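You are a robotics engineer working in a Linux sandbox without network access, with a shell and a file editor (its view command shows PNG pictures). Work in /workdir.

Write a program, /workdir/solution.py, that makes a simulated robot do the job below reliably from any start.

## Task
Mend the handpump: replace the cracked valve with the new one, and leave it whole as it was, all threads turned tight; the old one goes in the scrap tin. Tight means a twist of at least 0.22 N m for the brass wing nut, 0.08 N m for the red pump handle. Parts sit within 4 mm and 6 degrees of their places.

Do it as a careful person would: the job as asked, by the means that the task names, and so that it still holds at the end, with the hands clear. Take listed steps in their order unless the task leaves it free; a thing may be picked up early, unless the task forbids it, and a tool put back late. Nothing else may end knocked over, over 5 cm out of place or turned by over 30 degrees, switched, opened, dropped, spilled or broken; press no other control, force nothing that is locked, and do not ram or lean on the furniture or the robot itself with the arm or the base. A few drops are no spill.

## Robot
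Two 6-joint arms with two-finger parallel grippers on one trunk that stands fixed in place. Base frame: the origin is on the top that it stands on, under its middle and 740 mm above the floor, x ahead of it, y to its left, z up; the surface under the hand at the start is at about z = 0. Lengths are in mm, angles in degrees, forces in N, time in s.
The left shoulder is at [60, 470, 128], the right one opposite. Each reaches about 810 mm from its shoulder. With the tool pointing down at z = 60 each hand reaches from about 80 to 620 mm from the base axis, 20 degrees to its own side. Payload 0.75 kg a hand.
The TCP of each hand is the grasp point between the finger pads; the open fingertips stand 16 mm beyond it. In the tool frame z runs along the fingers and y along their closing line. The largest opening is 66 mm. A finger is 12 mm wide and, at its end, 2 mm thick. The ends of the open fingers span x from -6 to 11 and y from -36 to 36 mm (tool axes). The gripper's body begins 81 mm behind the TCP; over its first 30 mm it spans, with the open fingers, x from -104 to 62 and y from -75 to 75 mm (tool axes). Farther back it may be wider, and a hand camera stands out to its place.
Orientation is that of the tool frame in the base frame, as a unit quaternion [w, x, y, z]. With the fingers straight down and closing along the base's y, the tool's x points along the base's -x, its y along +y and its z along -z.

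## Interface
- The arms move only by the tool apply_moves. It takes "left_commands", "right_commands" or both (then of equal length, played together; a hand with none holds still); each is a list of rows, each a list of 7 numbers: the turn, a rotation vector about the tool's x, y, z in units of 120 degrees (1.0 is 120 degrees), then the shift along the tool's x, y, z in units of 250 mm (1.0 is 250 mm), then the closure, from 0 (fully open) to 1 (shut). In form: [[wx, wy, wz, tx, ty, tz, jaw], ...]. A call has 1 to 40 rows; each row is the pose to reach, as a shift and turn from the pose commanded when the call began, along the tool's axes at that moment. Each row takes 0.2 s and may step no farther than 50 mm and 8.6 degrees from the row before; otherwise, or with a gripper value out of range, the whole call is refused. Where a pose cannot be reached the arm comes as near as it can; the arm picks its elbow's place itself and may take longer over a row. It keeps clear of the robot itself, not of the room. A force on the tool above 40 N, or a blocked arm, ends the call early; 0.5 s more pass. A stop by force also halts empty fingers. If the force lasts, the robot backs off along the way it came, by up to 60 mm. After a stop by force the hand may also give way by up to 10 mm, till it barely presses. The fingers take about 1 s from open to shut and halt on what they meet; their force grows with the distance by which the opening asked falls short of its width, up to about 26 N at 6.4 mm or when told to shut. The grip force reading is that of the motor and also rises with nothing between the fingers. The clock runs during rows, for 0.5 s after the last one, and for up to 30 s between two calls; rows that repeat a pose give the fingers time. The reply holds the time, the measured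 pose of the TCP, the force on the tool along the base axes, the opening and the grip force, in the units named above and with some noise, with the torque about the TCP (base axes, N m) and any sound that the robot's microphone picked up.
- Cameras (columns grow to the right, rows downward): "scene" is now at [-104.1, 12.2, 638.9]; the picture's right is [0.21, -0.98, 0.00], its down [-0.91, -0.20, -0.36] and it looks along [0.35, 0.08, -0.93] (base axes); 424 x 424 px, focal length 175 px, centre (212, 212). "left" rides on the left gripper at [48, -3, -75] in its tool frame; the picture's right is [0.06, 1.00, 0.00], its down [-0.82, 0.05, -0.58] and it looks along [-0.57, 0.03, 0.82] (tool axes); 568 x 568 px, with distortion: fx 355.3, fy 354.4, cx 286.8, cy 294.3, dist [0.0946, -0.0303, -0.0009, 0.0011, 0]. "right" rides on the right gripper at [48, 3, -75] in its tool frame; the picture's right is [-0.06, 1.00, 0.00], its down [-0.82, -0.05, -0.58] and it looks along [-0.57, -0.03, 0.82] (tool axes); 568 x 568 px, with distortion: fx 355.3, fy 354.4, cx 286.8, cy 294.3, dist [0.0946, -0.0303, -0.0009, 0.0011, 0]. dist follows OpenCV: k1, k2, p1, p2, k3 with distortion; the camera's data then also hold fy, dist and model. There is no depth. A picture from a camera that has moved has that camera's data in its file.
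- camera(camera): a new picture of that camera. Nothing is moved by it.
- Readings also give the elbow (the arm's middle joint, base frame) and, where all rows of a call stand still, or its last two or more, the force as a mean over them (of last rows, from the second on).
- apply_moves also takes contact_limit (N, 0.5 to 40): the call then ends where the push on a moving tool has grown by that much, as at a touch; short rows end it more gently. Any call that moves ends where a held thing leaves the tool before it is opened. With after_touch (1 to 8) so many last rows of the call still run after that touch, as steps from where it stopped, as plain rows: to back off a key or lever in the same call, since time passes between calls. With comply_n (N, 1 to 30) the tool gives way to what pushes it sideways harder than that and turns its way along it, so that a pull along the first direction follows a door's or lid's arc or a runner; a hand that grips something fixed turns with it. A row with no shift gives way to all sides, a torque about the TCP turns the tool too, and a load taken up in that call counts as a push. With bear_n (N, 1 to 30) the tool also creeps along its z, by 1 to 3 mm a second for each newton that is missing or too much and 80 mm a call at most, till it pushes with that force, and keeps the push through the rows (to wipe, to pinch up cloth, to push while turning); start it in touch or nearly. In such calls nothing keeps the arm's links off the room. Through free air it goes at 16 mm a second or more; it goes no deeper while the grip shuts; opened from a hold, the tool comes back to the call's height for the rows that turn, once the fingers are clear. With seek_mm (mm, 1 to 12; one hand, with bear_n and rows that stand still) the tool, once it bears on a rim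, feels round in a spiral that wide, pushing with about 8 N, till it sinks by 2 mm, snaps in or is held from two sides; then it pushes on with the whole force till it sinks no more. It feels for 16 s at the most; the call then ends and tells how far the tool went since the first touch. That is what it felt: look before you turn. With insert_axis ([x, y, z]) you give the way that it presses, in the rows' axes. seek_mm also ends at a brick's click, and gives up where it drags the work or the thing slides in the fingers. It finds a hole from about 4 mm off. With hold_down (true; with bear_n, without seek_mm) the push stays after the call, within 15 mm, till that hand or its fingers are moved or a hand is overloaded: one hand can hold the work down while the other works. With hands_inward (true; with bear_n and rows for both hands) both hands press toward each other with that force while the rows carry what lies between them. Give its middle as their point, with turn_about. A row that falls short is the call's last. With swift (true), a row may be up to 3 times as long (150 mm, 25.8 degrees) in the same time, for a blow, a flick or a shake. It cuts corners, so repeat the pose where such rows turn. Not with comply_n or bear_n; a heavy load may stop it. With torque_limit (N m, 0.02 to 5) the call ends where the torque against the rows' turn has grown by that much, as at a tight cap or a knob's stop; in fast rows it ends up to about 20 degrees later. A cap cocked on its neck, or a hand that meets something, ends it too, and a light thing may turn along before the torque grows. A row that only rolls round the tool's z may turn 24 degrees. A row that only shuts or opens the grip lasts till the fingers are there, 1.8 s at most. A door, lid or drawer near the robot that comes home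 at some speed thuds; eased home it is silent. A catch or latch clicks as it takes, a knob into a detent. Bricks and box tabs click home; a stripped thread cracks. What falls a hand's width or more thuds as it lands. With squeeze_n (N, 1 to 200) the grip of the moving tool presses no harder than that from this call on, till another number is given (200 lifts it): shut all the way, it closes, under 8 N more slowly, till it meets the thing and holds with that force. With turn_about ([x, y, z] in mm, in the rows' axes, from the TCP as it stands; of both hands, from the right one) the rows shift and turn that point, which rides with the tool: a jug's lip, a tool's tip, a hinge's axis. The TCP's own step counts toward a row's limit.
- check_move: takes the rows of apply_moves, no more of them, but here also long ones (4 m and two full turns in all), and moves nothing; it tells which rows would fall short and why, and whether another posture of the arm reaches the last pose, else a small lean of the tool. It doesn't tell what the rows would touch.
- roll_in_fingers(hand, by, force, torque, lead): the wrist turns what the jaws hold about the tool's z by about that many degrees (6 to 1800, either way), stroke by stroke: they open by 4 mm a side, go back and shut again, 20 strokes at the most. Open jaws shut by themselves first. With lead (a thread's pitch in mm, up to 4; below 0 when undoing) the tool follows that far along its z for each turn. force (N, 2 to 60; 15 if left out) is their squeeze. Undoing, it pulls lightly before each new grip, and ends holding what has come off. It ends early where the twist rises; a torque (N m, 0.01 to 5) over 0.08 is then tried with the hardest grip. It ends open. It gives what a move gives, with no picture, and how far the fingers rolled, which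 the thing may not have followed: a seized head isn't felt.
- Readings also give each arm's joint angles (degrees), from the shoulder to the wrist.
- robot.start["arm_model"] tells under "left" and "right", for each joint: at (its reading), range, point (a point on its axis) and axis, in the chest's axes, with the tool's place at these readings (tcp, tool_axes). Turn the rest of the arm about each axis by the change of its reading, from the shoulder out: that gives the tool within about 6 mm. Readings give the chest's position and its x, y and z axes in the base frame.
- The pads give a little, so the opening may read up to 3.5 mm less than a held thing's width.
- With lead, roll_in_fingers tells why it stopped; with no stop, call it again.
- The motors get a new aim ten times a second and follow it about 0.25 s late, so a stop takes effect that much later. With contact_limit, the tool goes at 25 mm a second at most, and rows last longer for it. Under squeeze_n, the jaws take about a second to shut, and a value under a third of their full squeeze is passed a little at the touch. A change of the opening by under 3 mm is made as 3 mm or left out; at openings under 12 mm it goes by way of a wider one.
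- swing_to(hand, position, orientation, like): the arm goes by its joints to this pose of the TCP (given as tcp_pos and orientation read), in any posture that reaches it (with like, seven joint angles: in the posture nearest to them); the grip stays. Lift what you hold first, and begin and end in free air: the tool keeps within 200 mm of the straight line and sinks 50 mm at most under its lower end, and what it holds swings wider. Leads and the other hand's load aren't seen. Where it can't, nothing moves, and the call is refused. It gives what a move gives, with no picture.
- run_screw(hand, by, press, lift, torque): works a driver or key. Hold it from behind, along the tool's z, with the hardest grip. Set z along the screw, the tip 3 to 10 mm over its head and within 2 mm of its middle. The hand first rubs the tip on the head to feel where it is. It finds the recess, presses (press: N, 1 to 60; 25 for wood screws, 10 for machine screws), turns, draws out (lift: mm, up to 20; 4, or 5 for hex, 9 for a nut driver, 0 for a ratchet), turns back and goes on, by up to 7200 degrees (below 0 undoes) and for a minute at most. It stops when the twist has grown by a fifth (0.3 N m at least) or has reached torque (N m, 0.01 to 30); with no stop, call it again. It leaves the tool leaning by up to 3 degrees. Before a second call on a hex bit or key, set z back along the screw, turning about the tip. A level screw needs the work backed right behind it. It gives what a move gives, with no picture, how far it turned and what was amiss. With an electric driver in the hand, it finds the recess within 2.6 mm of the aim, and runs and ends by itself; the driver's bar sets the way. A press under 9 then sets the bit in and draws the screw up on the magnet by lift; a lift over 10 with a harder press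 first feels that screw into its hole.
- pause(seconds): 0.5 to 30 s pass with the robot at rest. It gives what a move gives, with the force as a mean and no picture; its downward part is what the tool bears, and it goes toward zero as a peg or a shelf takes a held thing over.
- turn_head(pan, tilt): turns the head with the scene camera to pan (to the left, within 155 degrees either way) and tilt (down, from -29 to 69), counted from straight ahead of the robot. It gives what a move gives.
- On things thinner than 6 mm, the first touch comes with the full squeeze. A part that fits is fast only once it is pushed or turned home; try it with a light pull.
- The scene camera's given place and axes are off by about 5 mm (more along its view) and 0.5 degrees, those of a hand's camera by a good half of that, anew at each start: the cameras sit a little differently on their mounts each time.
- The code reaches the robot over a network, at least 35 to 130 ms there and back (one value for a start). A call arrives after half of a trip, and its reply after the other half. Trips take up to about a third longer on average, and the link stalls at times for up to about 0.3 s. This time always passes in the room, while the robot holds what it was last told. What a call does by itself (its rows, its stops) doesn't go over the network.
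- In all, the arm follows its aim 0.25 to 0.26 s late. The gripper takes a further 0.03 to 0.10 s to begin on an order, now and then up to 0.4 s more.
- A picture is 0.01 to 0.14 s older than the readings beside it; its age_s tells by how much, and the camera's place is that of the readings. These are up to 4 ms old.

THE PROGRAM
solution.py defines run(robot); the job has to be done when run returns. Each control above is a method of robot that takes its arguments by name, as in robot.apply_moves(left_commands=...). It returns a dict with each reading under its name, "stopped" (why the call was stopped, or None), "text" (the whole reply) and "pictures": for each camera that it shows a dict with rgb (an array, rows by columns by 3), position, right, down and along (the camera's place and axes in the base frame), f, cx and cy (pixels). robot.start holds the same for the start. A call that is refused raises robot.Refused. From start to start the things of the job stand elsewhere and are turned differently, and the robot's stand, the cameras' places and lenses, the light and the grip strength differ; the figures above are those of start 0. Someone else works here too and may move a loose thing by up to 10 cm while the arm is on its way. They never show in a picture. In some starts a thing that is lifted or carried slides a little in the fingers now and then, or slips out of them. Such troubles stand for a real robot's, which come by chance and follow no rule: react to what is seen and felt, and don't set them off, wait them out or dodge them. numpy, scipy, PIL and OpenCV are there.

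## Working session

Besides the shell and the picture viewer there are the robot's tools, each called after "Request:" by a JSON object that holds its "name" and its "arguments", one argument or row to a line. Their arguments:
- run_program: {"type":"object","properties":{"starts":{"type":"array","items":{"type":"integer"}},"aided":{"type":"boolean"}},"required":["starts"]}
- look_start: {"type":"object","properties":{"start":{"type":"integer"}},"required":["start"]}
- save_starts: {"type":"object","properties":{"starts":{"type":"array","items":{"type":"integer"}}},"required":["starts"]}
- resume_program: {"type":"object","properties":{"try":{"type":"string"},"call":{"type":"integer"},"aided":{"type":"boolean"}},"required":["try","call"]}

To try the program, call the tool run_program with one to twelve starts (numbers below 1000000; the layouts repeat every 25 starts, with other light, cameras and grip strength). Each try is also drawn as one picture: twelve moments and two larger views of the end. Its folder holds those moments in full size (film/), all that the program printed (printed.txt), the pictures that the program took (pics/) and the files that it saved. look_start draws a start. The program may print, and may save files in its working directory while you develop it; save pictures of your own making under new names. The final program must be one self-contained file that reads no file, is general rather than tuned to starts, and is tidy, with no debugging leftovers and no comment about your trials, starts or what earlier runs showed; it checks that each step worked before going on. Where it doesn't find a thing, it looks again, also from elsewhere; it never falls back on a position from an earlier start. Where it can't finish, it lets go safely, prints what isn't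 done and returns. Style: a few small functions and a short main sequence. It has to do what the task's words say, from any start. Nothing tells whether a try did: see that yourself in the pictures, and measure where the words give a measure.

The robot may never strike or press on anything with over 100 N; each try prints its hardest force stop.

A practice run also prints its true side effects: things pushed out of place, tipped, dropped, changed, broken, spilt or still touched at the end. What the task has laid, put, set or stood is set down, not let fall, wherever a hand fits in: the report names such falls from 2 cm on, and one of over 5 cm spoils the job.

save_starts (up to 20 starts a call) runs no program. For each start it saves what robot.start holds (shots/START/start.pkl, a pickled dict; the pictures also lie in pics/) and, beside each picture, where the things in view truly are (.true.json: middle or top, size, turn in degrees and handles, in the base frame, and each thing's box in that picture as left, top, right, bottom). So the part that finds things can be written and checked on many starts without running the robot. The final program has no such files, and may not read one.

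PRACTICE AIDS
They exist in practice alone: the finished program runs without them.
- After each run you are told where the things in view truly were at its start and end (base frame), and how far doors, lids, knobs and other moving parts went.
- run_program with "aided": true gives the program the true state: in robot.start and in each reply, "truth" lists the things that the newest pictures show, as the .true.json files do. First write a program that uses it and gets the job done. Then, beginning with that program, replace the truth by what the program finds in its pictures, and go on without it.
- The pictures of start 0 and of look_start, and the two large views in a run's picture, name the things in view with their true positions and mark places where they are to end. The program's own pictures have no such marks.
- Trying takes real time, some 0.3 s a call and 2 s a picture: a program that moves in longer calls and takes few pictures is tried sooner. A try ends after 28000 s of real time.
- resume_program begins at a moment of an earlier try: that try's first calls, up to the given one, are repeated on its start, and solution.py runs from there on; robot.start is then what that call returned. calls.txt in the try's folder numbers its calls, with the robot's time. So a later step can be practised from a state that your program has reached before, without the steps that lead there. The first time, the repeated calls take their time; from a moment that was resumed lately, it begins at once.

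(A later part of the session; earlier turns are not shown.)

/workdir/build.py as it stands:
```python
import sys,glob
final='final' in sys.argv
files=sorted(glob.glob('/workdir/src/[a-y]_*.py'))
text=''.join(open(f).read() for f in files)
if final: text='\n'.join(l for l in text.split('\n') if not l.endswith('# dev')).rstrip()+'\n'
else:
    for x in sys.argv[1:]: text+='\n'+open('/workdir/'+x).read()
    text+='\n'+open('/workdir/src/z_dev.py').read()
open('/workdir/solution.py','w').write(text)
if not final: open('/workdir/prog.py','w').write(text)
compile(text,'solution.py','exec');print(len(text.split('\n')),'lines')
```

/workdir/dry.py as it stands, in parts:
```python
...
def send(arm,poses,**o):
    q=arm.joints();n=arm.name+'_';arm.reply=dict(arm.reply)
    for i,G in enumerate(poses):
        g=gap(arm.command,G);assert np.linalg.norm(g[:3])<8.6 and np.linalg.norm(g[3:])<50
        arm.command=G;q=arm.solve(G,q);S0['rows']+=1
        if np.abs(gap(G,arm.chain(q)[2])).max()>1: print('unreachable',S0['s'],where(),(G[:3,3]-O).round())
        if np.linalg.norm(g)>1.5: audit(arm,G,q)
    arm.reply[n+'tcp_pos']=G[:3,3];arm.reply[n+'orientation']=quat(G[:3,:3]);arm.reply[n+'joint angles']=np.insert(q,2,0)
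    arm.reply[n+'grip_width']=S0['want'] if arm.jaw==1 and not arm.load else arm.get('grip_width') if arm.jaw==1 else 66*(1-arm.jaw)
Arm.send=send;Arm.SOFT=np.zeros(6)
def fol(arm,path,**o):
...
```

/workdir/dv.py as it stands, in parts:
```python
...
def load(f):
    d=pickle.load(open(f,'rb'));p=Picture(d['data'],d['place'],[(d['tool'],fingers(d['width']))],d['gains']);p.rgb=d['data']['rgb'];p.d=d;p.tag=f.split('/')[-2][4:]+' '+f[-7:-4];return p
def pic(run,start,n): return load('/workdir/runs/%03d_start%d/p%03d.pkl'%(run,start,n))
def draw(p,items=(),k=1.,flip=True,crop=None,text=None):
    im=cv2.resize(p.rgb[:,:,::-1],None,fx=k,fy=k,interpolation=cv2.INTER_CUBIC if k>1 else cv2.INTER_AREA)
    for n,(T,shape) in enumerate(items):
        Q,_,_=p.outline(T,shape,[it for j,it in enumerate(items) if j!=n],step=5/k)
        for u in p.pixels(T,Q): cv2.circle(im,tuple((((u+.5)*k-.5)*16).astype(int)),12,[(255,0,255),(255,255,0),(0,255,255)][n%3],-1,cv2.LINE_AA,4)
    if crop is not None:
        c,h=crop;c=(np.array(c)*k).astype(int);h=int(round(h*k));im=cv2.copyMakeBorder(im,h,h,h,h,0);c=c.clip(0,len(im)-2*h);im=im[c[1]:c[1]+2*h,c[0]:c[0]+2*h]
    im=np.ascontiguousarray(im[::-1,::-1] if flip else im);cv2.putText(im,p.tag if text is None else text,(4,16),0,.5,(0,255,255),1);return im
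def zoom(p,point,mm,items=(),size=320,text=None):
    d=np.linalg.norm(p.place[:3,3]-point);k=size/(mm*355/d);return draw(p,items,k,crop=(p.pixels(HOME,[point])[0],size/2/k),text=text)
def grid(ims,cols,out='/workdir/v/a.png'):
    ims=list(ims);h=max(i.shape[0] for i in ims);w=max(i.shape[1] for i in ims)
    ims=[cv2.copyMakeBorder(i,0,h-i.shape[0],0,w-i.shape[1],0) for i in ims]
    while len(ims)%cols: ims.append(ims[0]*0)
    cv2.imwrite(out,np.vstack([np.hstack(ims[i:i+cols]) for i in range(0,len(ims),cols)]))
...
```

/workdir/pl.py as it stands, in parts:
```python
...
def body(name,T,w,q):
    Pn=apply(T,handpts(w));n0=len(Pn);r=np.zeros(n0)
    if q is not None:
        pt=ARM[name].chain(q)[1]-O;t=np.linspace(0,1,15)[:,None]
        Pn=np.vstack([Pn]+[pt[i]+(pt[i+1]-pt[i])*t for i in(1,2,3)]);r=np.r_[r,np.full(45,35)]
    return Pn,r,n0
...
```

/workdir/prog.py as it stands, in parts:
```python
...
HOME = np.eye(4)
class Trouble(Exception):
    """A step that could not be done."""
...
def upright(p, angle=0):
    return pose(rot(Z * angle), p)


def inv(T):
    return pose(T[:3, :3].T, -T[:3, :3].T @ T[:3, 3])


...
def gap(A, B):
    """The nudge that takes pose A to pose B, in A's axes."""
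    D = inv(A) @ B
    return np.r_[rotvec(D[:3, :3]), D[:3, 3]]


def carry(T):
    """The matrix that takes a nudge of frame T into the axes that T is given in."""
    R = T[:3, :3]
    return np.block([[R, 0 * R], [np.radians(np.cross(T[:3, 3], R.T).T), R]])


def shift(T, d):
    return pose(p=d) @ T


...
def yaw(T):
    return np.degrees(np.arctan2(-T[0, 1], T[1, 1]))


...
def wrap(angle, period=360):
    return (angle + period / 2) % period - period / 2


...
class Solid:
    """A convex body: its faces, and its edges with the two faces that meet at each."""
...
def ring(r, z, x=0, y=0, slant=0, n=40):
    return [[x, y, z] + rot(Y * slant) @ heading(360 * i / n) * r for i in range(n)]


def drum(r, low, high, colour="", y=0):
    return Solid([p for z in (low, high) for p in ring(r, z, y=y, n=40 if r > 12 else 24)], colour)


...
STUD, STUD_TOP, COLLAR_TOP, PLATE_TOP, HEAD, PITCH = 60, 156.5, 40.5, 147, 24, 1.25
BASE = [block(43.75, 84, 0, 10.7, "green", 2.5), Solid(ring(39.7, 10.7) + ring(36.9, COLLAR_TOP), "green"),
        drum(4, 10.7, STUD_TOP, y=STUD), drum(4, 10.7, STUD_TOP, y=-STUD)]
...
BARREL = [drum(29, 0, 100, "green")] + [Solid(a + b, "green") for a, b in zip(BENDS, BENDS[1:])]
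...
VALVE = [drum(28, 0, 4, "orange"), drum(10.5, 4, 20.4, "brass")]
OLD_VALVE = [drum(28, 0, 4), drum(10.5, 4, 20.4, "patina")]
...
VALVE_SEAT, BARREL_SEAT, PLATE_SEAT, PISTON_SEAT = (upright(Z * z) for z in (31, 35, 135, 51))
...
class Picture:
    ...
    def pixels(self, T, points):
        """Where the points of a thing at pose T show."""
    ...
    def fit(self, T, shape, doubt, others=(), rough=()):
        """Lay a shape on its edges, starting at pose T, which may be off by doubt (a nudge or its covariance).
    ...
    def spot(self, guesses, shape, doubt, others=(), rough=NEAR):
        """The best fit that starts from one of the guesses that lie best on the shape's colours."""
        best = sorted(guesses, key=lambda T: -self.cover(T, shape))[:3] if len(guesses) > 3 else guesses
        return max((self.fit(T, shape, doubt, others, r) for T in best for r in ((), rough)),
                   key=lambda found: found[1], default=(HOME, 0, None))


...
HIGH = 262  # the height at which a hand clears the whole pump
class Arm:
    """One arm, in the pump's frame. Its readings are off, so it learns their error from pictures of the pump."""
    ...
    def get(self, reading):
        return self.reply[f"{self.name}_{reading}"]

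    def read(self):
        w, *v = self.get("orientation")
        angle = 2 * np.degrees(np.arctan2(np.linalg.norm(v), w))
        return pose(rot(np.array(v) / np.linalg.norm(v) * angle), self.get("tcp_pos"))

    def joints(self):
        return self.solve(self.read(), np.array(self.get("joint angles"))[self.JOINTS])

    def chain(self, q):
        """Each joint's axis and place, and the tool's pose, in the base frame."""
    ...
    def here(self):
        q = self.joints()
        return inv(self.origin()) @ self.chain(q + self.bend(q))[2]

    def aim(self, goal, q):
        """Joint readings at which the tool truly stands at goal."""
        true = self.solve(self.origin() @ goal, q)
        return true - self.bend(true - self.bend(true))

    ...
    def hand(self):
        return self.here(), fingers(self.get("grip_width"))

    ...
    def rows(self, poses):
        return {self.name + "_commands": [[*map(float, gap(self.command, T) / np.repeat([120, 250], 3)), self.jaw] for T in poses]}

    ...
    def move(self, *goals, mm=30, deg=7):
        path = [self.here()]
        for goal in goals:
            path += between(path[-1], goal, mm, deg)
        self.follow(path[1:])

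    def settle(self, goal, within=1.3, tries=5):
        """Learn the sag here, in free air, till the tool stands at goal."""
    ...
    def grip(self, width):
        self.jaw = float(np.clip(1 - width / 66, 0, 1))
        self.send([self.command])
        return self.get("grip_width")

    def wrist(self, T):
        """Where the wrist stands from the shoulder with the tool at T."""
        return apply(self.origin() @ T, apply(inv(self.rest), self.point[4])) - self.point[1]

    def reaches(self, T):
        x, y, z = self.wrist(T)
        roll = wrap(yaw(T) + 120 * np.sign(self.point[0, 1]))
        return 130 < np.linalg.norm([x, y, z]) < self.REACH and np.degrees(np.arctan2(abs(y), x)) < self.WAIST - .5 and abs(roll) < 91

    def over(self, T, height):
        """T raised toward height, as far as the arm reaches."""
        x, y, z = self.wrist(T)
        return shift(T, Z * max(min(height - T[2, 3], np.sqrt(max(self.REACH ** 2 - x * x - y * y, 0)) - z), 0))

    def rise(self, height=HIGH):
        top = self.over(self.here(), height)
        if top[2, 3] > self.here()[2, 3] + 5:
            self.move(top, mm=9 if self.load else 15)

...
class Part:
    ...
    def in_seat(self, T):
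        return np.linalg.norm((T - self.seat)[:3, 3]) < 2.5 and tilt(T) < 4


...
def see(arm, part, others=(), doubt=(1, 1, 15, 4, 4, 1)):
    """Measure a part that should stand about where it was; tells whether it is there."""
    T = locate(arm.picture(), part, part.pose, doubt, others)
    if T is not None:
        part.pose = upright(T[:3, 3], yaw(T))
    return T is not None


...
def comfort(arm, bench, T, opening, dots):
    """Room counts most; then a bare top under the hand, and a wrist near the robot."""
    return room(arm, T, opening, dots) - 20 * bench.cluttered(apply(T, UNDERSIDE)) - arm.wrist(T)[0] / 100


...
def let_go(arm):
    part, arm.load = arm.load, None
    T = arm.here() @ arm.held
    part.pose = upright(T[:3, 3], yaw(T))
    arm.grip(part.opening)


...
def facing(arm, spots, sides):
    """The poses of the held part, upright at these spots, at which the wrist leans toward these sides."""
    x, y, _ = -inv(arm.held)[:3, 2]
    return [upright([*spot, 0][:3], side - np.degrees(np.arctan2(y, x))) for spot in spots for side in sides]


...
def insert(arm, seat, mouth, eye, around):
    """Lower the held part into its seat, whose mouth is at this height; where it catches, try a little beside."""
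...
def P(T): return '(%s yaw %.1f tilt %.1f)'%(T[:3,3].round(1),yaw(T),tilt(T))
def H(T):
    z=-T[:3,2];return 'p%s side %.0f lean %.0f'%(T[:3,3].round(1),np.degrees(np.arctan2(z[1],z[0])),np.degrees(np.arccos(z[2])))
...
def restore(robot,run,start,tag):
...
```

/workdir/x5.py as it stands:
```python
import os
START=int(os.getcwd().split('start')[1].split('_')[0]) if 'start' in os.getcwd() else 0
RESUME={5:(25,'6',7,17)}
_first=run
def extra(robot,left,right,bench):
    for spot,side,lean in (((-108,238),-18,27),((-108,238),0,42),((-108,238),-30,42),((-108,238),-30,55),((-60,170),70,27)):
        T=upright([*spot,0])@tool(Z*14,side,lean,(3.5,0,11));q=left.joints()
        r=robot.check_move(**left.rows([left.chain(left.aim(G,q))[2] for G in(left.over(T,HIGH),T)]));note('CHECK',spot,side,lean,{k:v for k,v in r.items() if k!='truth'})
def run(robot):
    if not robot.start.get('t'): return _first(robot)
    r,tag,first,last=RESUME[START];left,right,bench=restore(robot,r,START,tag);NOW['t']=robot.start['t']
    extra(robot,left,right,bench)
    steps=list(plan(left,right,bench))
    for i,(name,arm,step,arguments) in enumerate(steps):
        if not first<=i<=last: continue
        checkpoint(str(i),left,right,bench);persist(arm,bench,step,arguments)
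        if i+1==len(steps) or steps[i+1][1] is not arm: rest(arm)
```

```bash
cd /workdir; cat > /tmp/a.py <<'E'
from dv import *
ims=[]
for n,z in ((24,56),(25,42),(26,35),(29,41)):
    p=pic(27,5,n);ims.append(draw(p,[(upright([0,0,z]),BARREL),(HOME,BASE)],1.))
grid(ims,2)
E
python3 /tmp/a.py; ./lg 27 5 "STOP|TROUBLE" 200 10 | awk 'NR%8==1'
```

```text
1026.1 c397 STOP  1 (left hand): the force on the tool passed its limit at 41 N  p[0.8 3.6 140.7] side 44 lean 43 F[-1.8, -0.3, 0.5] M[0.18, -0.31, 0.12] w56.3/29.0 T[barrel [-26, 1, 89] yaw -90.0 t0 
1036.8 c406 STOP  2 (left hand): the force on the tool passed its limit at 51 N  p[1.3 3.4 140.8] side 45 lean 43 F[-1.9, -1.5, 1.5] M[0.14, -0.41, 0.16] w56.2/28.7 T[barrel [-26, 0, 89] yaw -89.0 t0 
1047.2 c415 STOP  2 (left hand): the force on the tool passed its limit at 56 N  p[0.7 2.6 141.3] side 45 lean 43 F[-0.1, -1.7, -0.4] M[0.19, -0.39, 0.19] w56.2/29.3 T[barrel [-26, 0, 89] yaw -89.0 t1
1057.3 c424 STOP  2 (left hand): the force on the tool passed its limit at 48 N  p[0.7 2.3 141.8] side 45 lean 44 F[-1.2, -0.6, -0.8] M[0.1, -0.37, 0.18] w56.2/29.3 T[barrel [-26, 0, 90] yaw -89.0 t1 
1067.0 c432 STOP  2 (left hand): the force on the tool passed its limit at 54 N  p[1. 2.2 141.8] side 46 lean 44 F[-0.3, -2.0, -0.8] M[0.31, -0.15, 0.02] w56.0/28.8 T[barrel [-26, 0, 90] yaw -89.0 t1 
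1077.2 c442 STOP  2 (left hand): the force on the tool passed its limit at 48 N  p[0.4 1.7 143. ] side 46 lean 45 F[-0.2, -2.7, -0.8] M[0.31, -0.07, 0.01] w56.0/28.0 T[barrel [-26, -1, 91] yaw -89.0 t
1087.3 c451 STOP  2 (left hand): the force on the tool passed its limit at 59 N  p[0.1 1.4 144.3] side 46 lean 46 F[0.2, -1.5, -0.3] M[0.3, -0.11, 0.0] w56.0/27.9 T[barrel [-27, -2, 93] yaw -90.0 t1 z
1097.3 c460 STOP  2 (left hand): the force on the tool passed its limit at 47 N  p[0.6 1.5 143.9] side 47 lean 46 F[-0.8, -0.8, -1.4] M[0.34, -0.13, 0.06] w56.0/28.1 T[barrel [-26, -2, 92] yaw -89.0 t
1107.7 c469 STOP  2 (left hand): the force on the tool passed its limit at 47 N  p[-0.2 1.5 144.1] side 46 lean 46 F[-0.6, -1.9, 0.0] M[0.33, -0.13, 0.0] w56.0/27.7 T[barrel [-27, -2, 92] yaw -90.0 t1
1117.7 c477 STOP  2 (left hand): the force on the tool passed its limit at 54 N  p[-0.2 1.4 144.6] side 46 lean 47 F[-0.3, -0.8, -0.5] M[0.33, -0.11, -0.01] w56.0/28.0 T[barrel [-28, -3, 93] yaw -89.0
1128.6 c487 STOP  2 (left hand): the force on the tool passed its limit at 52 N  p[1.1 1.7 144.2] side 47 lean 47 F[-1.0, 0.1, -1.4] M[0.3, -0.13, 0.05] w56.0/28.4 T[barrel [-26, -3, 93] yaw -88.0 t1 
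1139.1 c496 STOP  2 (left hand): the force on the tool passed its limit at 48 N  p[-0.4 2.5 144.1] side 46 lean 46 F[-1.6, -2.4, -1.5] M[0.32, -0.14, -0.02] w56.0/28.1 T[barrel [-28, -1, 92] yaw -89.0
1149.5 c505 STOP  2 (left hand): the force on the tool passed its limit at 47 N  p[-0.7 2.8 144.4] side 46 lean 46 F[-0.5, -1.9, -0.7] M[0.29, -0.11, 0.03] w56.0/28.0 T[barrel [-28, -1, 92] yaw -90.0 
1159.6 c514 STOP  2 (left hand): the force on the tool passed its limit at 46 N  p[-0.2 2.8 144.2] side 47 lean 46 F[-0.9, -0.4, -0.1] M[0.34, -0.13, 0.05] w56.0/28.3 T[barrel [-27, -1, 92] yaw -89.0 
1169.8 c522 STOP  2 (left hand): the force on the tool passed its limit at 51 N  p[-0.2 2.8 144.3] side 47 lean 46 F[-0.4, -2.0, -1.0] M[0.29, -0.08, -0.02] w56.0/27.2 T[barrel [-27, -1, 92] yaw -89.0
```

View /workdir/v/a.png

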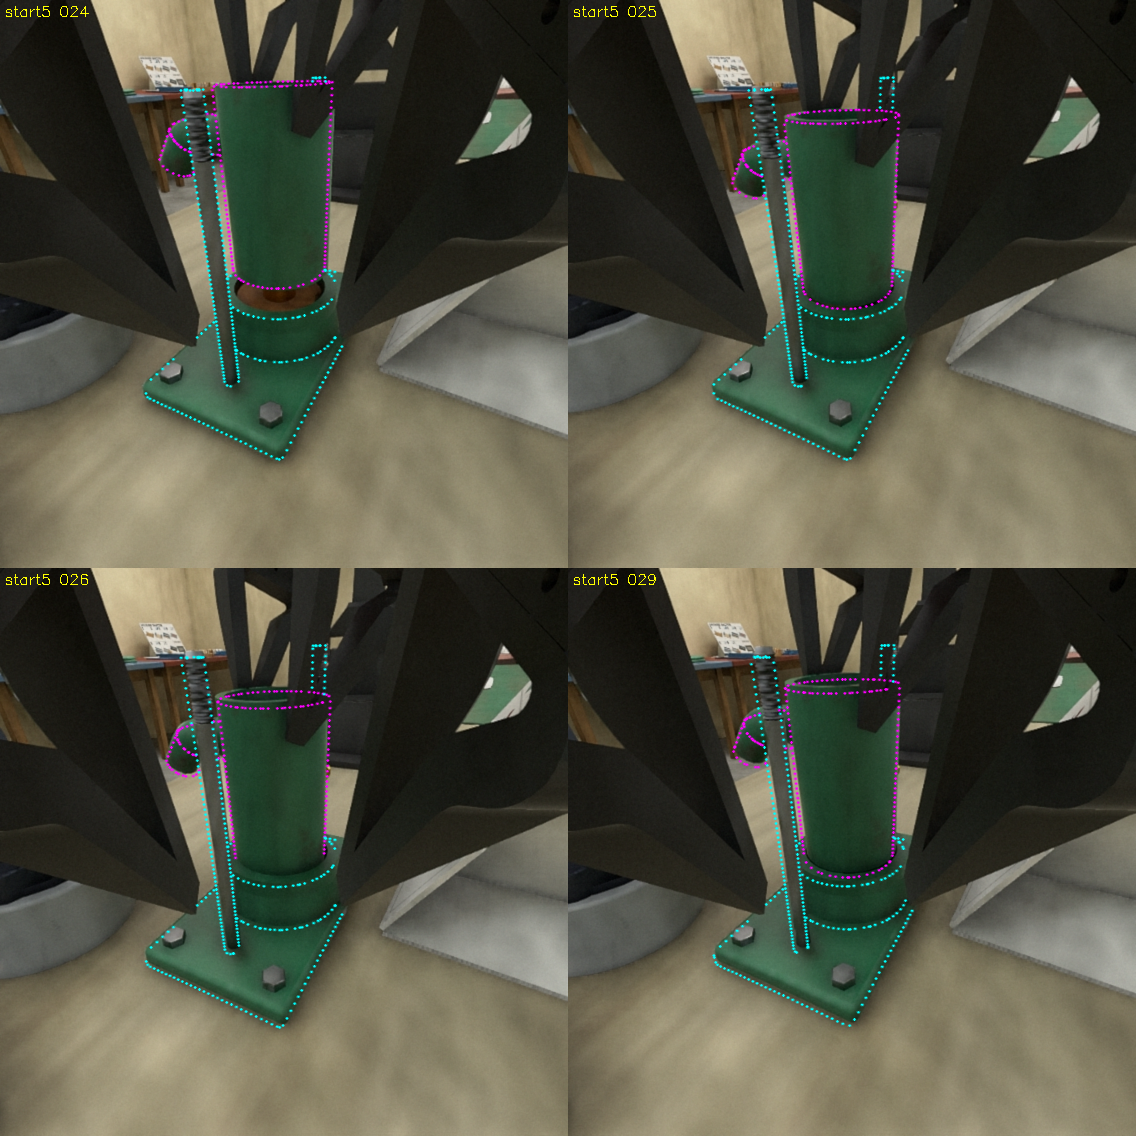

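```bash
cd /workdir; cat > /tmp/a.py <<'E'
from dv import *
P_=pickle.load(open('runs/027_start5/paths.pk','rb'))
l,r,b=restore(None,27,5,'8')
for x in P_:
    if 40<=x[1]<=56: print(x[1],x[5],x[7],r.aim(x[3][-1],x[5]),H(x[4]),(x[-1] or '')[:30])
for n in (24,25,26,29,35,45):
    p=pic(27,5,n);print(n,p.d['name'],p.d['data']['position'],p.d['data']['along'])
for x in P_:
    if 255<=x[1]<=400 and x[1]%8==0: print(x[1],H(x[4]),x[6],x[2])
E
python3 /tmp/a.py
```

```text
40 [ 55.06  14.58 125.14  20.86  -3.47 -18.99] [ 55.67  14.68 125.86  24.15  -4.33 -21.17] [ 55.22  14.51 125.07  20.16  -2.34 -17.08] p[ 192.7 -164.9   26.5] side -126 lean 43 
41 [ 55.15  14.46 125.04  22.09  -2.51 -19.75] [ 55.77  13.49 124.92  23.5   -3.65 -19.59] [ 55.22  14.51 125.07  20.15  -2.34 -17.07] p[ 190.5 -165.3   25.8] side -125 lean 42 
43 [ 55.26  14.08 124.86  21.42  -1.65 -19.06] [ 55.26  14.08 124.86  21.42  -1.65 -19.06] [ 54.92  -6.16 100.26   2.35  42.93  -0.18] p[ 188.8 -164.3   28. ] side -125 lean 42 right hand out of reach, appro
44 [ 55.38  12.36 124.75   9.16  -0.34  -7.41] [ 55.38  12.36 124.75   9.08  -0.34  -7.33] [ 73.65 -28.57 120.36  37.07  59.68 -56.89] p[ 186.9 -162.7   39.5] side -124 lean 43 right hand out of reach, appro
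45 [ 76.71 -33.82 117.6   39.1   61.19 -59.69] [ 76.71 -33.82 117.6   39.1   61.19 -59.69] [ 73.65 -28.57 120.36  37.07  59.68 -56.89] p[-108.9 -238.8  309.9] side -59 lean 49 right hand out of reach, appro
46 [ 76.27 -30.07 117.75  40.03  62.13 -59.06] [ 75.51 -29.48 118.51  39.89  62.47 -58.9 ] [ 73.65 -28.57 120.36  37.07  59.68 -56.89] p[-107.8 -230.   289.7] side -55 lean 46 
47 [ 76.7  -30.45 118.18  43.44  62.16 -62.58] [ 76.7  -30.45 118.18  43.44  62.16 -62.58] [ 73.87 -16.46 144.09  62.11  33.8  -92.14] p[-118.8 -230.7  295.1] side -53 lean 48 right hand out of reach, appro
48 [ 76.27 -30.12 118.99  40.69  62.11 -60.11] [ 75.51 -29.48 117.61  39.89  62.71 -58.9 ] [ 73.65 -28.57 120.36  37.07  59.68 -56.89] p[-110.  -232.5  282.6] side -54 lean 46 
49 [ 73.67 -28.92 120.05  37.55  60.04 -57.21] [ 73.15 -28.09 119.73  36.64  60.28 -56.  ] [ 73.65 -28.57 120.36  37.07  59.68 -56.89] p[ -84.4 -227.2  266.2] side -60 lean 43 
50 [ 73.54 -28.35 120.    37.1   60.04 -56.82] [ 73.14 -27.88 119.91  36.35  60.07 -55.81] [ 73.65 -28.57 120.36  37.07  59.68 -56.89] p[ -82.2 -226.1  262.8] side -60 lean 42 
51 [ 73.57 -16.26 143.46  62.63  34.56 -92.61] [ 73.36 -15.78 143.84  61.73  34.38 -91.66] [ 73.87 -16.46 144.09  62.11  33.8  -92.14] p[ -82.6 -223.7  103.9] side -60 lean 43 
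52 [ 74.23 -16.16 144.    62.58  33.82 -92.62] [ 74.22 -16.57 144.4   60.86  33.7  -90.64] [ 73.87 -16.46 144.09  62.11  33.8  -92.14] p[ -84.8 -225.7  100.1] side -59 lean 42 
53 [ 74.45 -16.25 144.04  61.88  33.64 -91.57] [ 73.41 -16.75 144.45  60.58  33.69 -90.35] [ 73.87 -16.46 144.09  62.11  33.8  -92.14] p[ -85.1 -226.5   99.4] side -60 lean 42 
54 [ 74.37 -16.28 144.09  61.91  33.69 -91.65] [ 73.06 -16.88 144.48  61.12  34.03 -91.3 ] [ 73.87 -16.46 144.09  62.11  33.8  -92.14] p[ -84.9 -226.8   99.3] side -60 lean 42 
55 [ 73.96 -16.34 144.44  63.11  33.62 -93.22] [ 72.76 -16.98 144.48  61.24  34.09 -91.59] [ 73.87 -16.46 144.09  62.11  33.8  -92.14] p[ -83.7 -227.    99.2] side -60 lean 43 
24 right [222.5 -96.2 165.5] [-0.41  0.79 -0.45]
25 right [222.2 -96.5 164.4] [-0.41  0.79 -0.45]
26 right [221.7 -96.8 163.5] [-0.42  0.79 -0.45]
29 right [221.4 -96.8 162.6] [-0.42  0.79 -0.45]
35 right [220.9 -96.4 161. ] [-0.42  0.79 -0.45]
45 right [220.9 -96.5 160.5] [-0.42  0.79 -0.45]
256 p[  0.   -0.  136.3] side 47 lean 26 [-0.4, 1.7, -5.5] 57.0
264 p[ -0.7  -0.  137. ] side 47 lean 27 [1.5, -0.9, -5.8] 56.5
272 p[ -2.7  -1.2 137.9] side 46 lean 28 [4.3, -3.0, -4.2] 56.5
280 p[ -3.2  -0.6 138.4] side 46 lean 29 [5.2, -6.2, -4.3] 56.3
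288 p[ -2.2  -0.  138.7] side 44 lean 31 [6.0, -5.7, -3.4] 56.3
304 p[ -1.4   2.1 138.4] side 43 lean 33 [7.1, -7.4, -7.4] 56.3
320 p[  0.8   1.3 136.7] side 42 lean 37 [5.3, -3.3, -2.0] 56.5
328 p[ -0.2   0.  139.5] side 42 lean 37 [2.4, -0.1, -4.9] 56.3
336 p[ -0.    1.4 139.2] side 43 lean 40 [5.0, -5.5, -4.8] 56.3
344 p[ -0.4   0.6 139.1] side 44 lean 42 [5.1, -4.6, -5.0] 56.3
352 p[  1.6   3.3 140.3] side 44 lean 43 [5.3, -6.7, 3.3] 56.3
360 p[  1.5   3.2 140.7] side 44 lean 43 [1.1, -10.3, 6.9] 56.3
368 p[  1.6   3.4 140.5] side 44 lean 43 [4.5, -17.9, 9.3] 56.3
376 p[  1.4   3.5 140.5] side 44 lean 43 [3.8, -19.1, 13.0] 56.3
384 p[  2.    3.7 140.7] side 45 lean 43 [6.4, -29.8, 22.1] 56.2
392 p[  1.6   3.8 140.5] side 45 lean 43 [7.4, -14.9, 22.3] 56.2
```

```bash
cd /workdir; tail -1 runs/027_start5/log.txt; cat > /tmp/a.py <<'E'
from dv import *
Q=[];F=[]
for f in sorted(glob.glob('runs/025*/paths.pk'))+['runs/027_start5/paths.pk']:
    P_=pickle.load(open(f,'rb'))
    if '027' in f: P_=[x for x in P_ if x[1]<178 and not 30<x[1]<48]
    Q+=[np.r_[x[5]] for x in P_];F+=[(np.linalg.norm(x[6]),f[5:16],x[1],x[6],x[2],H(x[4])) for x in P_]
Q=np.array(Q);print(Q.min(0),Q.max(0),np.percentile(Q[:,4],[.1,1,5]))
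F.sort(key=lambda x:-x[0]);print(np.percentile([f[0] for f in F],[50,90,99,99.9]))
for f in F[:22]: print(f)
E
python3 /tmp/a.py
```

```text
1188.8 c537 END real 1017.56
[   0.37  -54.8    32.37  -49.42   -3.03 -162.58] [ 76.74  47.5  165.27 119.28 121.56  62.27] [ 0.26 18.65 21.98]
[ 2.32  6.87 18.96 31.69]
(np.float64(34.3920048848566), '025_start10', 220, [-6.4, -33.1, 6.8], 47.2, 'p[  3.8 -73.8 185.8] side -1 lean 49')
(np.float64(32.37190139611821), '025_start10', 234, [-8.5, -31.2, 1.5], 47.6, 'p[  3.3 -73.9 186.2] side -4 lean 49')
(np.float64(32.18167180244059), '025_start10', 218, [-9.4, -29.9, 7.3], 47.6, 'p[  0.  -74.4 185.8] side -14 lean 49')
(np.float64(30.859358386071477), '025_start10', 228, [-6.9, -28.7, 9.0], 47.8, 'p[ -1.3 -74.2 185.5] side -20 lean 48')
(np.float64(29.68534992214173), '025_start0/', 222, [-5.9, -28.0, 7.9], 46.5, 'p[  0.5 -73.  185.7] side -9 lean 49')
(np.float64(24.90240952197197), '025_start10', 226, [-7.6, -22.1, 8.6], 48.8, 'p[ -7.  -73.  185.1] side -39 lean 48')
(np.float64(24.73661254092807), '025_start0/', 230, [-7.0, -22.7, 6.9], 47.9, 'p[ -5.  -75.  181.5] side -30 lean 48')
(np.float64(23.818270298239543), '025_start9/', 184, [3.9, -17.3, -15.9], 38.6, 'p[ -0.2  65.3 177.4] side 96 lean 48')
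(np.float64(22.84775700150892), '025_start13', 96, [8.3, -16.7, -13.2], 3.0, 'p[ 12.7  77.2 185.8] side 50 lean 48')
(np.float64(21.577998053572998), '025_start9/', 101, [11.4, 18.2, -2.1], 3.0, 'p[ 11.2  73.2 186.6] side 51 lean 46')
(np.float64(21.151832071950647), '025_start9/', 202, [3.0, -14.4, -15.2], 38.8, 'p[  0.   65.5 177.6] side 95 lean 48')
(np.float64(20.906697491473874), '025_start9/', 154, [2.8, -14.6, -14.7], 16.7, 'p[ -0.2  66.2 174.2] side 96 lean 47')
(np.float64(20.346989949375804), '025_start9/', 193, [2.2, -14.0, -14.6], 16.7, 'p[ -0.5  66.8 176.4] side 96 lean 47')
(np.float64(20.057168294652165), '025_start9/', 163, [3.6, -13.7, -14.2], 38.8, 'p[ -0.   65.7 175.3] side 95 lean 48')
(np.float64(19.788885769542457), '025_start5/', 197, [3.6, 4.2, 19.0], 16.8, 'p[-65.2 229.   21.6] side -18 lean 49')
(np.float64(19.78610623644784), '025_start5/', 146, [3.6, -13.3, -14.2], 16.8, 'p[ -0.2  65.  173.6] side 95 lean 47')
(np.float64(19.67587355112855), '025_start21', 543, [0.8, -2.5, 19.5], 20.6, 'p[   8.7 -332.4   28.9] side -20 lean 44')
(np.float64(19.611476232043316), '025_start5/', 198, [5.4, 2.4, 18.7], 16.8, 'p[-65.5 229.   21.3] side -18 lean 49')
(np.float64(19.553004884160387), '025_start5/', 173, [2.6, -14.0, -13.4], 38.7, 'p[ -0.2  64.1 178.1] side 95 lean 47')
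(np.float64(19.49923075405797), '025_start10', 240, [-7.0, -18.1, 1.9], 49.4, 'p[ -5.9 -73.2 185.8] side -39 lean 49')
(np.float64(19.396133635340835), '025_start10', 233, [-6.4, 10.5, -15.0], 51.8, 'p[ -4.7 -75.2 186.1] side -30 lean 48')
(np.float64(19.370338148829514), '025_start0/', 258, [5.8, 17.9, -4.6], 3.1, 'p[ 12.2 -72.5 187.2] side -38 lean 48')
```

```bash
cd /workdir; grep -E "PIC|STOP" runs/027_start5/log.txt | awk '/c39[0-9]|c4[0-3][0-9]/' | cut -c1-60 | head -12; cat > /tmp/a.py <<'E'
from dv import *
for f in sorted(glob.glob('runs/027_start5/p0*.pkl'))[45:]:
    d=pickle.load(open(f,'rb'));print(f[-7:-4],d['name'],d['data']['position'],end='; ')
E
python3 /tmp/a.py
```

```text
1019.7 c390 PIC 57 right
1026.1 c397 STOP stopped in row 1 (left hand): the force on 
1027.5 c398 STOP stopped in row 2 (left hand): the force on 
1028.7 c399 STOP stopped in row 2 (left hand): the force on 
1028.7 c400 PIC 58 right
1030.4 c401 STOP stopped in row 2 (left hand): the force on 
1031.7 c402 STOP stopped in row 2 (left hand): the force on 
1033.0 c403 STOP stopped in row 2 (left hand): the force on 
1034.2 c404 STOP stopped in row 2 (left hand): the force on 
1035.5 c405 STOP stopped in row 2 (left hand): the force on 
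1036.8 c406 STOP stopped in row 2 (left hand): the force on 
1038.1 c407 STOP stopped in row 2 (left hand): the force on 
046 right [220.9 -96.5 160.5]; 047 right [220.9 -96.5 160.5]; 048 right [220.9 -96.5 160.5]; 049 right [220.9 -96.5 160.5]; 050 right [220.9 -96.5 160.5]; 051 right [220.9 -96.5 160.5]; 052 right [220.9 -96.5 160.5]; 053 right [220.9 -96.5 160.5]; 054 right [220.9 -96.5 160.5]; 055 right [220.9 -96.5 160.4]; 056 right [220.9 -96.5 160.4]; 057 right [220.9 -96.5 160.4]; 058 right [220.9 -96.5 160.4]; 059 right [220.9 -96.5 160.4]; 060 right [220.9 -96.5 160.4]; 061 right [220.9 -96.5 160.4]; 062 right [220.9 -96.5 160.4]; 063 right [220.9 -96.5 160.4]; 064 right [220.9 -96.5 160.4]; 065 right [220.9 -96.5 160.4]; 066 right [220.9 -96.5 160.4]; 067 right [220.9 -96.5 160.4]; 068 right [220.9 -96.4 160.4]; 069 right [220.9 -96.4 160.4]; 070 right [220.9 -96.4 160.4]; 071 right [220.9 -96.5 160.4]; 072 left [187.3 148.9 161.7]; 
```

```bash
cd /workdir; grep -E "PIC" runs/027_start5/log.txt | head -21 | awk '{printf "%s:%s ",$2,$4}'; cat > /tmp/a.py <<'E'
from dv import *
ims=[]
for n,sh,xy in ((4,OLD_VALVE,(194.6,-159.3,0)),(5,OLD_VALVE,(192,-161.4,0)),(9,VALVE,(-123.2,148.9,0)),(12,VALVE,(8.2,147.8,0))):
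    p=pic(27,5,n);T,s,_=p.spot([upright(xy)],sh,(1,1,15,4,4,1));print(n,s,P(T))
    ims.append(zoom(p,T[:3,3]+Z*8,75,[],300));ims.append(zoom(p,T[:3,3]+Z*8,75,[(T,sh)],300))
    for name,pts in (('disc',np.array(ring(22,4))),('knob',np.array(ring(5,20.4)))):
        at=p.pixels(T,pts).astype(int);c=p.smooth[at[:,1],at[:,0]];hsv=cv2.cvtColor((c+3)[None],cv2.COLOR_RGB2HSV)[0]
        print(name,np.percentile(hsv,[20,50,80],axis=0).T.round(2).tolist(),'median value',np.median(p.smooth.max(2)))
grid(ims[::2]+ims[1::2],4)
E
python3 /tmp/a.py
```

```text
c11:1 c15:2 c19:3 c28:4 c35:5 c56:6 c57:7 c67:8 c73:9 c78:10 c84:11 c94:12 c100:13 c106:14 c113:15 c116:16 c120:17 c125:18 c131:19 c133:20 c142:21 4 0.7651006711409396 ([ 194.6 -159.3    0.5] yaw 3.5 tilt 0.2)
disc [[21.9, 28.15, 134.22], [0.09, 0.13, 0.16], [51.07, 58.58, 73.4]] median value 94.70259
knob [[128.88, 132.54, 135.37], [0.21, 0.21, 0.23], [86.83, 89.09, 91.42]] median value 94.70259
5 0.6313725490196078 ([ 192.  -161.3    0.3] yaw 3.9 tilt 0.4)
disc [[14.48, 27.85, 111.3], [0.08, 0.11, 0.2], [44.7, 52.44, 65.04]] median value 90.24918
knob [[127.59, 131.68, 134.22], [0.22, 0.23, 0.24], [67.1, 67.78, 69.06]] median value 90.24918
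9 0.672645739910314 ([-123.2  148.9    0.9] yaw -1.3 tilt 0.9)
disc [[25.02, 25.84, 29.23], [0.62, 0.64, 0.65], [148.95, 172.74, 179.51]] median value 144.71204
knob [[38.51, 38.86, 39.31], [0.65, 0.65, 0.66], [174.91, 184.4, 191.17]] median value 144.71204
12 0.7112970711297071 ([  8.2 147.8   0.6] yaw 1.6 tilt 0.0)
disc [[24.39, 25.25, 28.78], [0.64, 0.66, 0.68], [120.91, 143.89, 155.08]] median value 86.6532
knob [[39.11, 39.59, 40.0], [0.63, 0.64, 0.64], [153.31, 158.21, 163.98]] median value 86.6532
```

View /workdir/v/a.png

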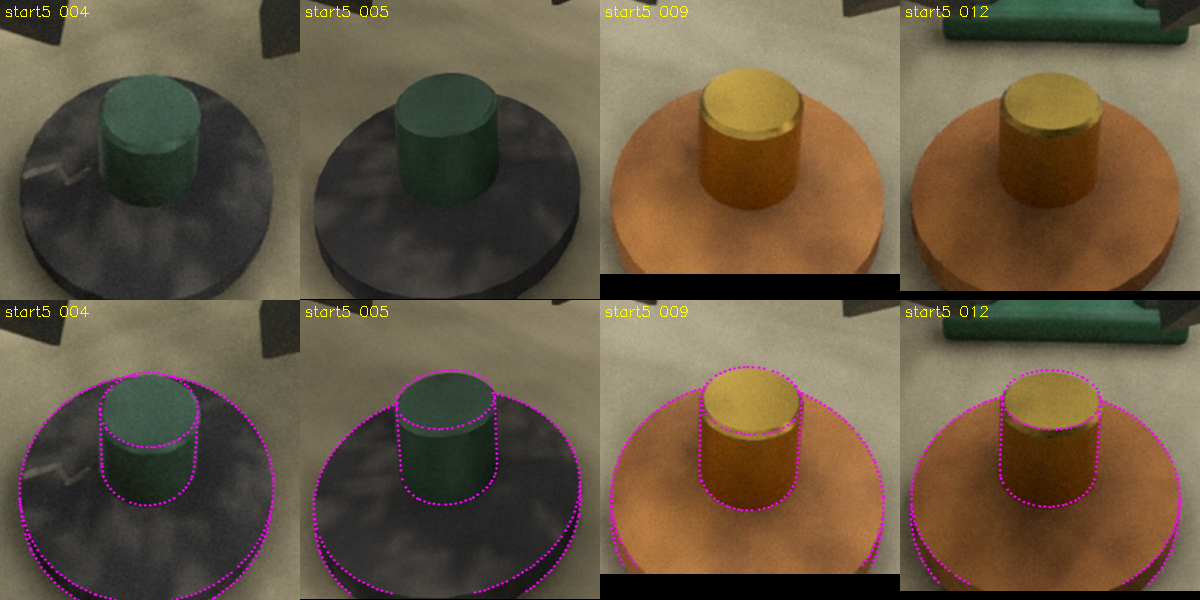

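```bash
cd /workdir; cat > /tmp/a.py <<'E'
from dv import *
cases=[(pic(27,5,n),upright(xy),o) for n,xy,o in ((1,(0,0,30),[(HOME,BASE)]),(4,(194.6,-159.3,0),[]),(5,(192,-161.4,0),[]),(9,(-123.2,148.9,0),[]),(12,(8.2,147.8,0),[]),(17,(7.5,149.4,0),[]),(14,(8.4,148.3,0),[]))]+[(pic(25,s,n),upright((0,0,30)),[(HOME,BASE)]) for s,n in ((10,85),(21,83))]
def ev(v,show=0):
    R,h,r,c,top=v;sh=[drum(R,0,h),Solid(ring(r,h)+ring(r,top-c)+ring(r-c,top))]
    o=[p.fit(T,sh,(1,1,15,4,4,1.5),o) for p,T,o in cases]
    if show:
        for T,s,_ in o: print('%.2f'%s,P(T))
    return np.mean([x[1] for x in o])
v=np.array([28,5,10.5,1,21.]);b=ev(v)
for it in range(2):
  for i in range(5):
    for d in (.3,-.3,.3,-.3):
        w=v.copy();w[i]+=d;e=ev(w)
        if e>b: v,b=w,e
print(v,b);ev(v,1)
E
python3 /tmp/a.py
```

```text
[27.7  5.3 10.8  0.7 21. ] 0.8567213003013872
0.86 ([-0.2  0.3 30.1] yaw 0.5 tilt 0.0)
0.77 ([ 193.8 -158.8    0.3] yaw -1.9 tilt 0.3)
0.86 ([ 191.5 -162.1   -0.2] yaw 1.5 tilt 0.4)
0.94 ([-122.2  149.2    0.7] yaw -0.4 tilt 0.1)
0.87 ([  8.2 148.7   0.1] yaw 0.1 tilt 0.1)
0.80 ([  7.1 150.1   0.7] yaw -1.7 tilt 0.3)
0.74 ([  8.2 149.    0.1] yaw 0.3 tilt 0.1)
0.94 ([-0.2 -0.3 30.1] yaw -1.9 tilt 0.0)
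0.92 ([-0.1 -0.1 30.6] yaw -0.9 tilt 0.0)
```

```bash
cd /workdir; cat > ed.py <<'E'
def sub(f,a,b,n=1):
    f='/workdir/src/'+[x for x in __import__('os').listdir('/workdir/src') if x.startswith(f)][0]
    s=open(f).read();assert s.count(a)>=1,(f,a);assert n==0 or s.count(a)==1,('many',a);open(f,'w').write(s.replace(a,b))
E
python3 - <<'E'
from ed import sub
sub('b','''VALVE = [drum(28, 0, 4, "orange"), drum(10.5, 4, 20.4, "brass")]
OLD_VALVE = [drum(28, 0, 4), drum(10.5, 4, 20.4, "patina")]''','''KNOB = ring(10.8, 5.2) + ring(10.8, 20.2) + ring(10, 21)
VALVE, OLD_VALVE = [drum(27.8, 0, 5.2, "orange"), Solid(KNOB, "brass")], [drum(27.8, 0, 5.2), Solid(KNOB, "patina")]''')
sub('b','for z in (31, 35, 135, 51)','for z in (30, 35, 135, 51)')
sub('c','"patina": (112, 28, .13, .4)','"patina": (120, 35, .13, .45)')
sub('d','''        self.robot, self.name, self.reply = robot, name, robot.start
''','''        self.robot, self.name, Arm.reply = robot, name, robot.start
''')
sub('d','self.reply = self.robot.apply','Arm.reply = self.robot.apply')
sub('d','''    NOISE = ''','''    LEAST, MOST = np.array([[-60, -100, 20, -150, 14, -168], [74.5, 65, 172, 150, 123, 168]])  # angles that work well
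    NOISE = ''')
sub('d','''@ carry(upright(Z * 110)).T

''','''@ carry(upright(Z * 110)).T
    reply = None  # the newest readings, of both arms

''')
sub('d','''        x, y, z = self.wrist(T)
        roll = wrap(yaw(T) + 120 * np.sign(self.point[0, 1]))
        return 130 < np.linalg.norm([x, y, z]) < self.REACH and np.degrees(np.arctan2(abs(y), x)) < self.WAIST - .5 and abs(roll) < 91
''','''        """Whether T suits the joints. The roll keeps to half a turn, so that the short way to a pose is always open."""
        if abs(wrap(yaw(T) + 120 * np.sign(self.point[0, 1]))) > 91:
            return False
        q = self.aim(T, np.array([50., -10, 110, 0, 70, -70]))
        return np.all((self.LEAST < q) & (q < self.MOST))

    def may_go(self, T):
        """Whether the robot itself finds the way down to T clear of its body."""
        poses = [self.chain(self.aim(G, self.joints()))[2] for G in (self.over(T, HIGH), T)]
        return self.reaches(T) and "every row is in reach" in self.robot.check_move(**self.rows(poses))["text"]
''')
sub('d','''        if why and "left the tool" in why''','''        if why and ("force on the tool" in why or "blocked" in why):
            raise Trouble(f"the {self.name} hand met something")
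        if why and "left the tool" in why''')
sub('d','''            q = self.joints()
            self.sag =''','''            if np.linalg.norm(self.get("force")) > 20:
                raise Trouble(f"the {self.name} hand leans on something")
            q = self.joints()
            self.sag =''')
sub('g','''def close_on(''','''def first_in_reach(arm, choices, tool_pose, score):
    """The choice with the best score at which the arm can stand."""
    for choice in sorted(choices, key=score, reverse=True)[:12]:
        if arm.may_go(tool_pose(choice)):
            return choice
    raise Trouble(f"the {arm.name} hand has no way there")


def close_on(''')
sub('g','''        hold, width, _ = max(part.holds, key=lambda h: comfort(arm, bench, expected @ h[0], part.opening, dots) - h[2])
''','''        arm.rise()
        hold, width, _ = first_in_reach(arm, part.holds, lambda h: expected @ h[0],
                                        lambda h: comfort(arm, bench, expected @ h[0], part.opening, dots) - h[2])
''')
sub('g','''        arm.rise()
        arm.grip(part.opening)
''','''        arm.grip(part.opening)
''')
sub('g','''    return max(facing(arm, spots, sides), key=lambda T: min(''','''    return first_in_reach(arm, facing(arm, spots, sides), lambda T: T @ inv(arm.held), lambda T: min(''')
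sub('g','''        arm.move(goal @ inv(arm.held), mm=5, deg=3)
        arm.settle(goal @ inv(arm.held), .6, 8)
''','''        arm.move(goal @ inv(arm.held), mm=5, deg=3)
        arm.settle(goal @ inv(arm.held), .6, 8)
    if np.abs(gap(goal, arm.here() @ arm.held)).max() > 3:
        raise Trouble(f"the {arm.load.name} does not line up")
''')
sub('g','''        arm.move(above, mm=5)
    raise Trouble(f"the {part.name} does not go into its seat")
''','''        arm.move(shift(above, Z * 5), mm=5)
    raise Trouble(f"the {part.name} does not go into its seat")


def leave_seated(arm, eye):
    """Let go of the part just fitted, and see that it stays in its seat."""
    part = arm.load
    let_go(arm)
    if not (see(eye, part, [arm.hand()]) and part.in_seat(part.pose)):
        raise Trouble(f"the {part.name} is not in its seat")
''')
sub('i','''    insert(arm, seat, COLLAR_TOP, arm, BASE)
    let_go(arm)''','''    insert(arm, seat, COLLAR_TOP, arm, BASE)
    leave_seated(arm, arm)''')
sub('i','''    insert(arm, BARREL_SEAT, COLLAR_TOP, eye, BASE)
    let_go(arm)''','''    insert(arm, BARREL_SEAT, COLLAR_TOP, eye, BASE)
    leave_seated(arm, eye)''')
sub('z','''            a.robot=robot
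''','''            a.robot=robot;a.__dict__.pop('reply',None)
''')
sub('z','''    return left,right,bench''','''    Arm.reply=robot.start if robot else pickle.load(open('/workdir/shots/0/start.pkl','rb'))
    return left,right,bench''')
E
python3 - <<'E'
s=open('/workdir/x5.py').read()
a=s.index('def extra');b=s.index('def run')
open('/workdir/x5.py','w').write((s[:a]+s[b:]).replace('    extra(robot,left,right,bench)\n',''))
s=open('/workdir/dry.py').read()
s=s.replace("arm.reply=dict(arm.reply)","Arm.reply=dict(Arm.reply)").replace("Arm.send=send;","Arm.send=send;Arm.may_go=Arm.reaches;")
open('/workdir/dry.py','w').write(s)
E
python3 build.py x5.py; time V=1 python3 dry.py 0 5 13 2>&1 | tail -50
```

```text
1209 lines
5 rows 3597
13 take cracked valve 6.581714939977495 p[ 1.9  0.  55.4] side -0 lean 27
13 place cracked valve ([ 195. -158.    0.] yaw 145.0 tilt 0.0) 0.0
13 take cracked valve 22 p[ 198.4 -161.4   24.5] side -45 lean 42
13 take new valve -1.7101069815783347 p[-91.4  32.1  24.5] side 40 lean 42
13 place new valve ([ 10. 150.   0.] yaw 60.0 tilt 0.0) 0.0
13 take new valve 22 p[  9.7 151.9  25.4] side 100 lean 27
13 rows 3590
l look_out/travel/fol  | limit 7 s0 [-2, 179, 262] [75, -23, 107, -4, 100, -45]
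l close_on/close_on/fol left wing nut | piston 7 s0 [4, 60, 177] 
l unscrew/grip_nut/fol left wing nut | piston 11 s0 [11, 61, 184] 
l unscrew/turn_nut/fol left wing nut | piston 12 s0 [4, 61, 177] 
l set_down/lower/fol left wing nut | new valve 8 s0 [-125, 152, 20] 
r close_on/close_on/fol right wing nut | limit 11 s0 [1, -64, 177] [74, 3, 109, 41, 29, -56]
r unscrew/turn_nut/fol right wing nut | piston -0 s0 [4, -60, 178] 
r unscrew/grip_nut/fol right wing nut | piston 3 s0 [11, -59, 184] 
r close_on/close_on/fol right wing nut | piston 1 s0 [4, -60, 173] 
r persist/unscrew/fol right wing nut | piston 7 s0 [7, -61, 177] 
l close_on/close_on/fol barrel | studs 9 s5 [0, 0, 135] 
l take/travel/fol cracked valve | studs 7 s13 [2, 0, 85] 
l close_on/close_on/fol cracked valve | studs 7 s0 [2, 0, 70] 
l close_on/close_on/fol cracked valve | base -3 s0 [2, 0, 55] 
l travel/rise/fol cracked valve | base 6 s5 [2, 0, 64] 
l travel/rise/fol cracked valve | studs 12 s5 [2, 0, 73] 
r scrap/set_down/fol cracked valve | scrap tin -0 s0 [-105, -224, 35] 
r set_down/lower/fol cracked valve | scrap tin 0 s13 [-90, -297, 25] 
l bring/travel/fol new valve | studs 12 s5 [2, 0, 80] 
l insert/line_up/fol new valve | studs 12 s5 [2, 0, 77] 
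l insert/line_up/fol new valve | base 10 s0 [2, 0, 69] 
l insert/lower/fol new valve | base -3 s0 [2, 0, 55] 
l take/rise/fol barrel | studs 7 s5 [2, 0, 85] 
l insert/lower/fol barrel | studs 9 s5 [0, 0, 135] 
l travel/rise/fol  | barrel 4 s13 [0, 0, 149] 
l start_nut/turn_nut/fol left wing nut | piston 10 s5 [6, 60, 171] 
l comes_tight/turn_nut/fol left wing nut | piston 7 s13 [4, 60, 173] 
l tighten/grip_nut/fol left wing nut | piston 11 s13 [11, 60, 180] 
r persist/start_nut/fol right wing nut | piston 1 s13 [6, -60, 185] 
r start_nut/line_up/fol right wing nut | piston 3 s5 [6, -60, 180] 
r start_nut/lower/fol right wing nut | piston 5 s5 [6, -60, 175] 
r start_nut/turn_nut/fol right wing nut | piston 8 s5 [6, -60, 171] 
r start_nut/turn_nut/fol right wing nut | limit 11 s5 [1, -66, 171] [74, 3, 110, 43, 28, -58]
r tighten/grip_nut/fol right wing nut | piston 5 s5 [11, -59, 180] 
r comes_tight/turn_nut/fol right wing nut | piston 7 s0 [4, -60, 173] 
r comes_tight/turn_nut/fol right wing nut | limit 11 s0 [1, -64, 172] [74, 3, 110, 43, 29, -57]
r bring/travel/fol cracked valve | limit 11 s5 [-79, -231, 262] [74, -28, 120, 33, 61, -56]
r scrap/set_down/fol cracked valve | limit 11 s5 [-79, -231, 91] [74, -15, 145, 61, 33, -94]
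r travel/rise/fol  | limit 11 s5 [-79, -231, 262] [74, -28, 120, 33, 61, -56]
l take/travel/fol new valve | studs -1 s13 [-91, 32, 55] 
l close_on/close_on/fol new valve | studs -2 s13 [-91, 32, 25] 
l travel/rise/fol new valve | studs -2 s13 [-91, 32, 42] 
real	1m13.826s
user	2m5.819s
sys	0m0.281s
```

Request:
{"name": "resume_program", "arguments": {
  "try": "025_start5",
  "call": 430,
  "aided": true
}}

```text
start 5: the program ran to its end; ended at 1461 s after 876 calls; force stops 0; side effects: cis handle is still touched; picture: runs/028_start5/film.png
truly, at the start (base frame, mm): new valve middle [7.0, 229.0, 11.0], turned -55.0 degrees; pump barrel middle [105.0, 80.0, 85.0], turned -90.0 degrees; pump piston middle [130.0, 80.0, 130.0], turned -90.0 degrees; pump head plate middle [130.0, 80.0, 141.0], turned -90.0 degrees; brass wing nut middle [130.0, 140.0, 158.0], turned -90.0 degrees; brass wing nut middle [130.0, 20.0, 158.0], turned -90.0 degrees; red pump handle middle [130.0, 80.0, 215.0], turned -90.0 degrees; cis scrap top [49.0, -147.0, 4.0], turned -77.0 degrees; leaflet middle [302.0, 281.0, 133.0], turned -92.0 degrees; press ring middle [280.0, -160.0, 18.0], turned -98.0 degrees
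truly, at the end (base frame, mm): pump barrel middle [106.0, 80.0, 85.0], turned -91.0 degrees; pump piston middle [132.0, 80.0, 137.0], turned -80.0 degrees; pump head plate middle [131.0, 80.0, 141.0], turned -90.0 degrees; brass wing nut middle [60.0, 311.0, 12.0], turned 163.0 degrees; red pump handle middle [133.0, 79.0, 221.0], turned -80.0 degrees; cracked valve middle [45.0, -141.0, 15.0], turned 109.0 degrees; cis scrap top [49.0, -147.0, 4.0], turned -77.0 degrees; leaflet middle [302.0, 281.0, 133.0], turned -92.0 degrees; scrap tin middle [49.0, -147.0, 15.0], turned -77.0 degrees; press ring middle [280.0, -160.0, 18.0], turned -98.0 degrees
<run_path>.Trouble: the piston does not go down
t 1460.5
```

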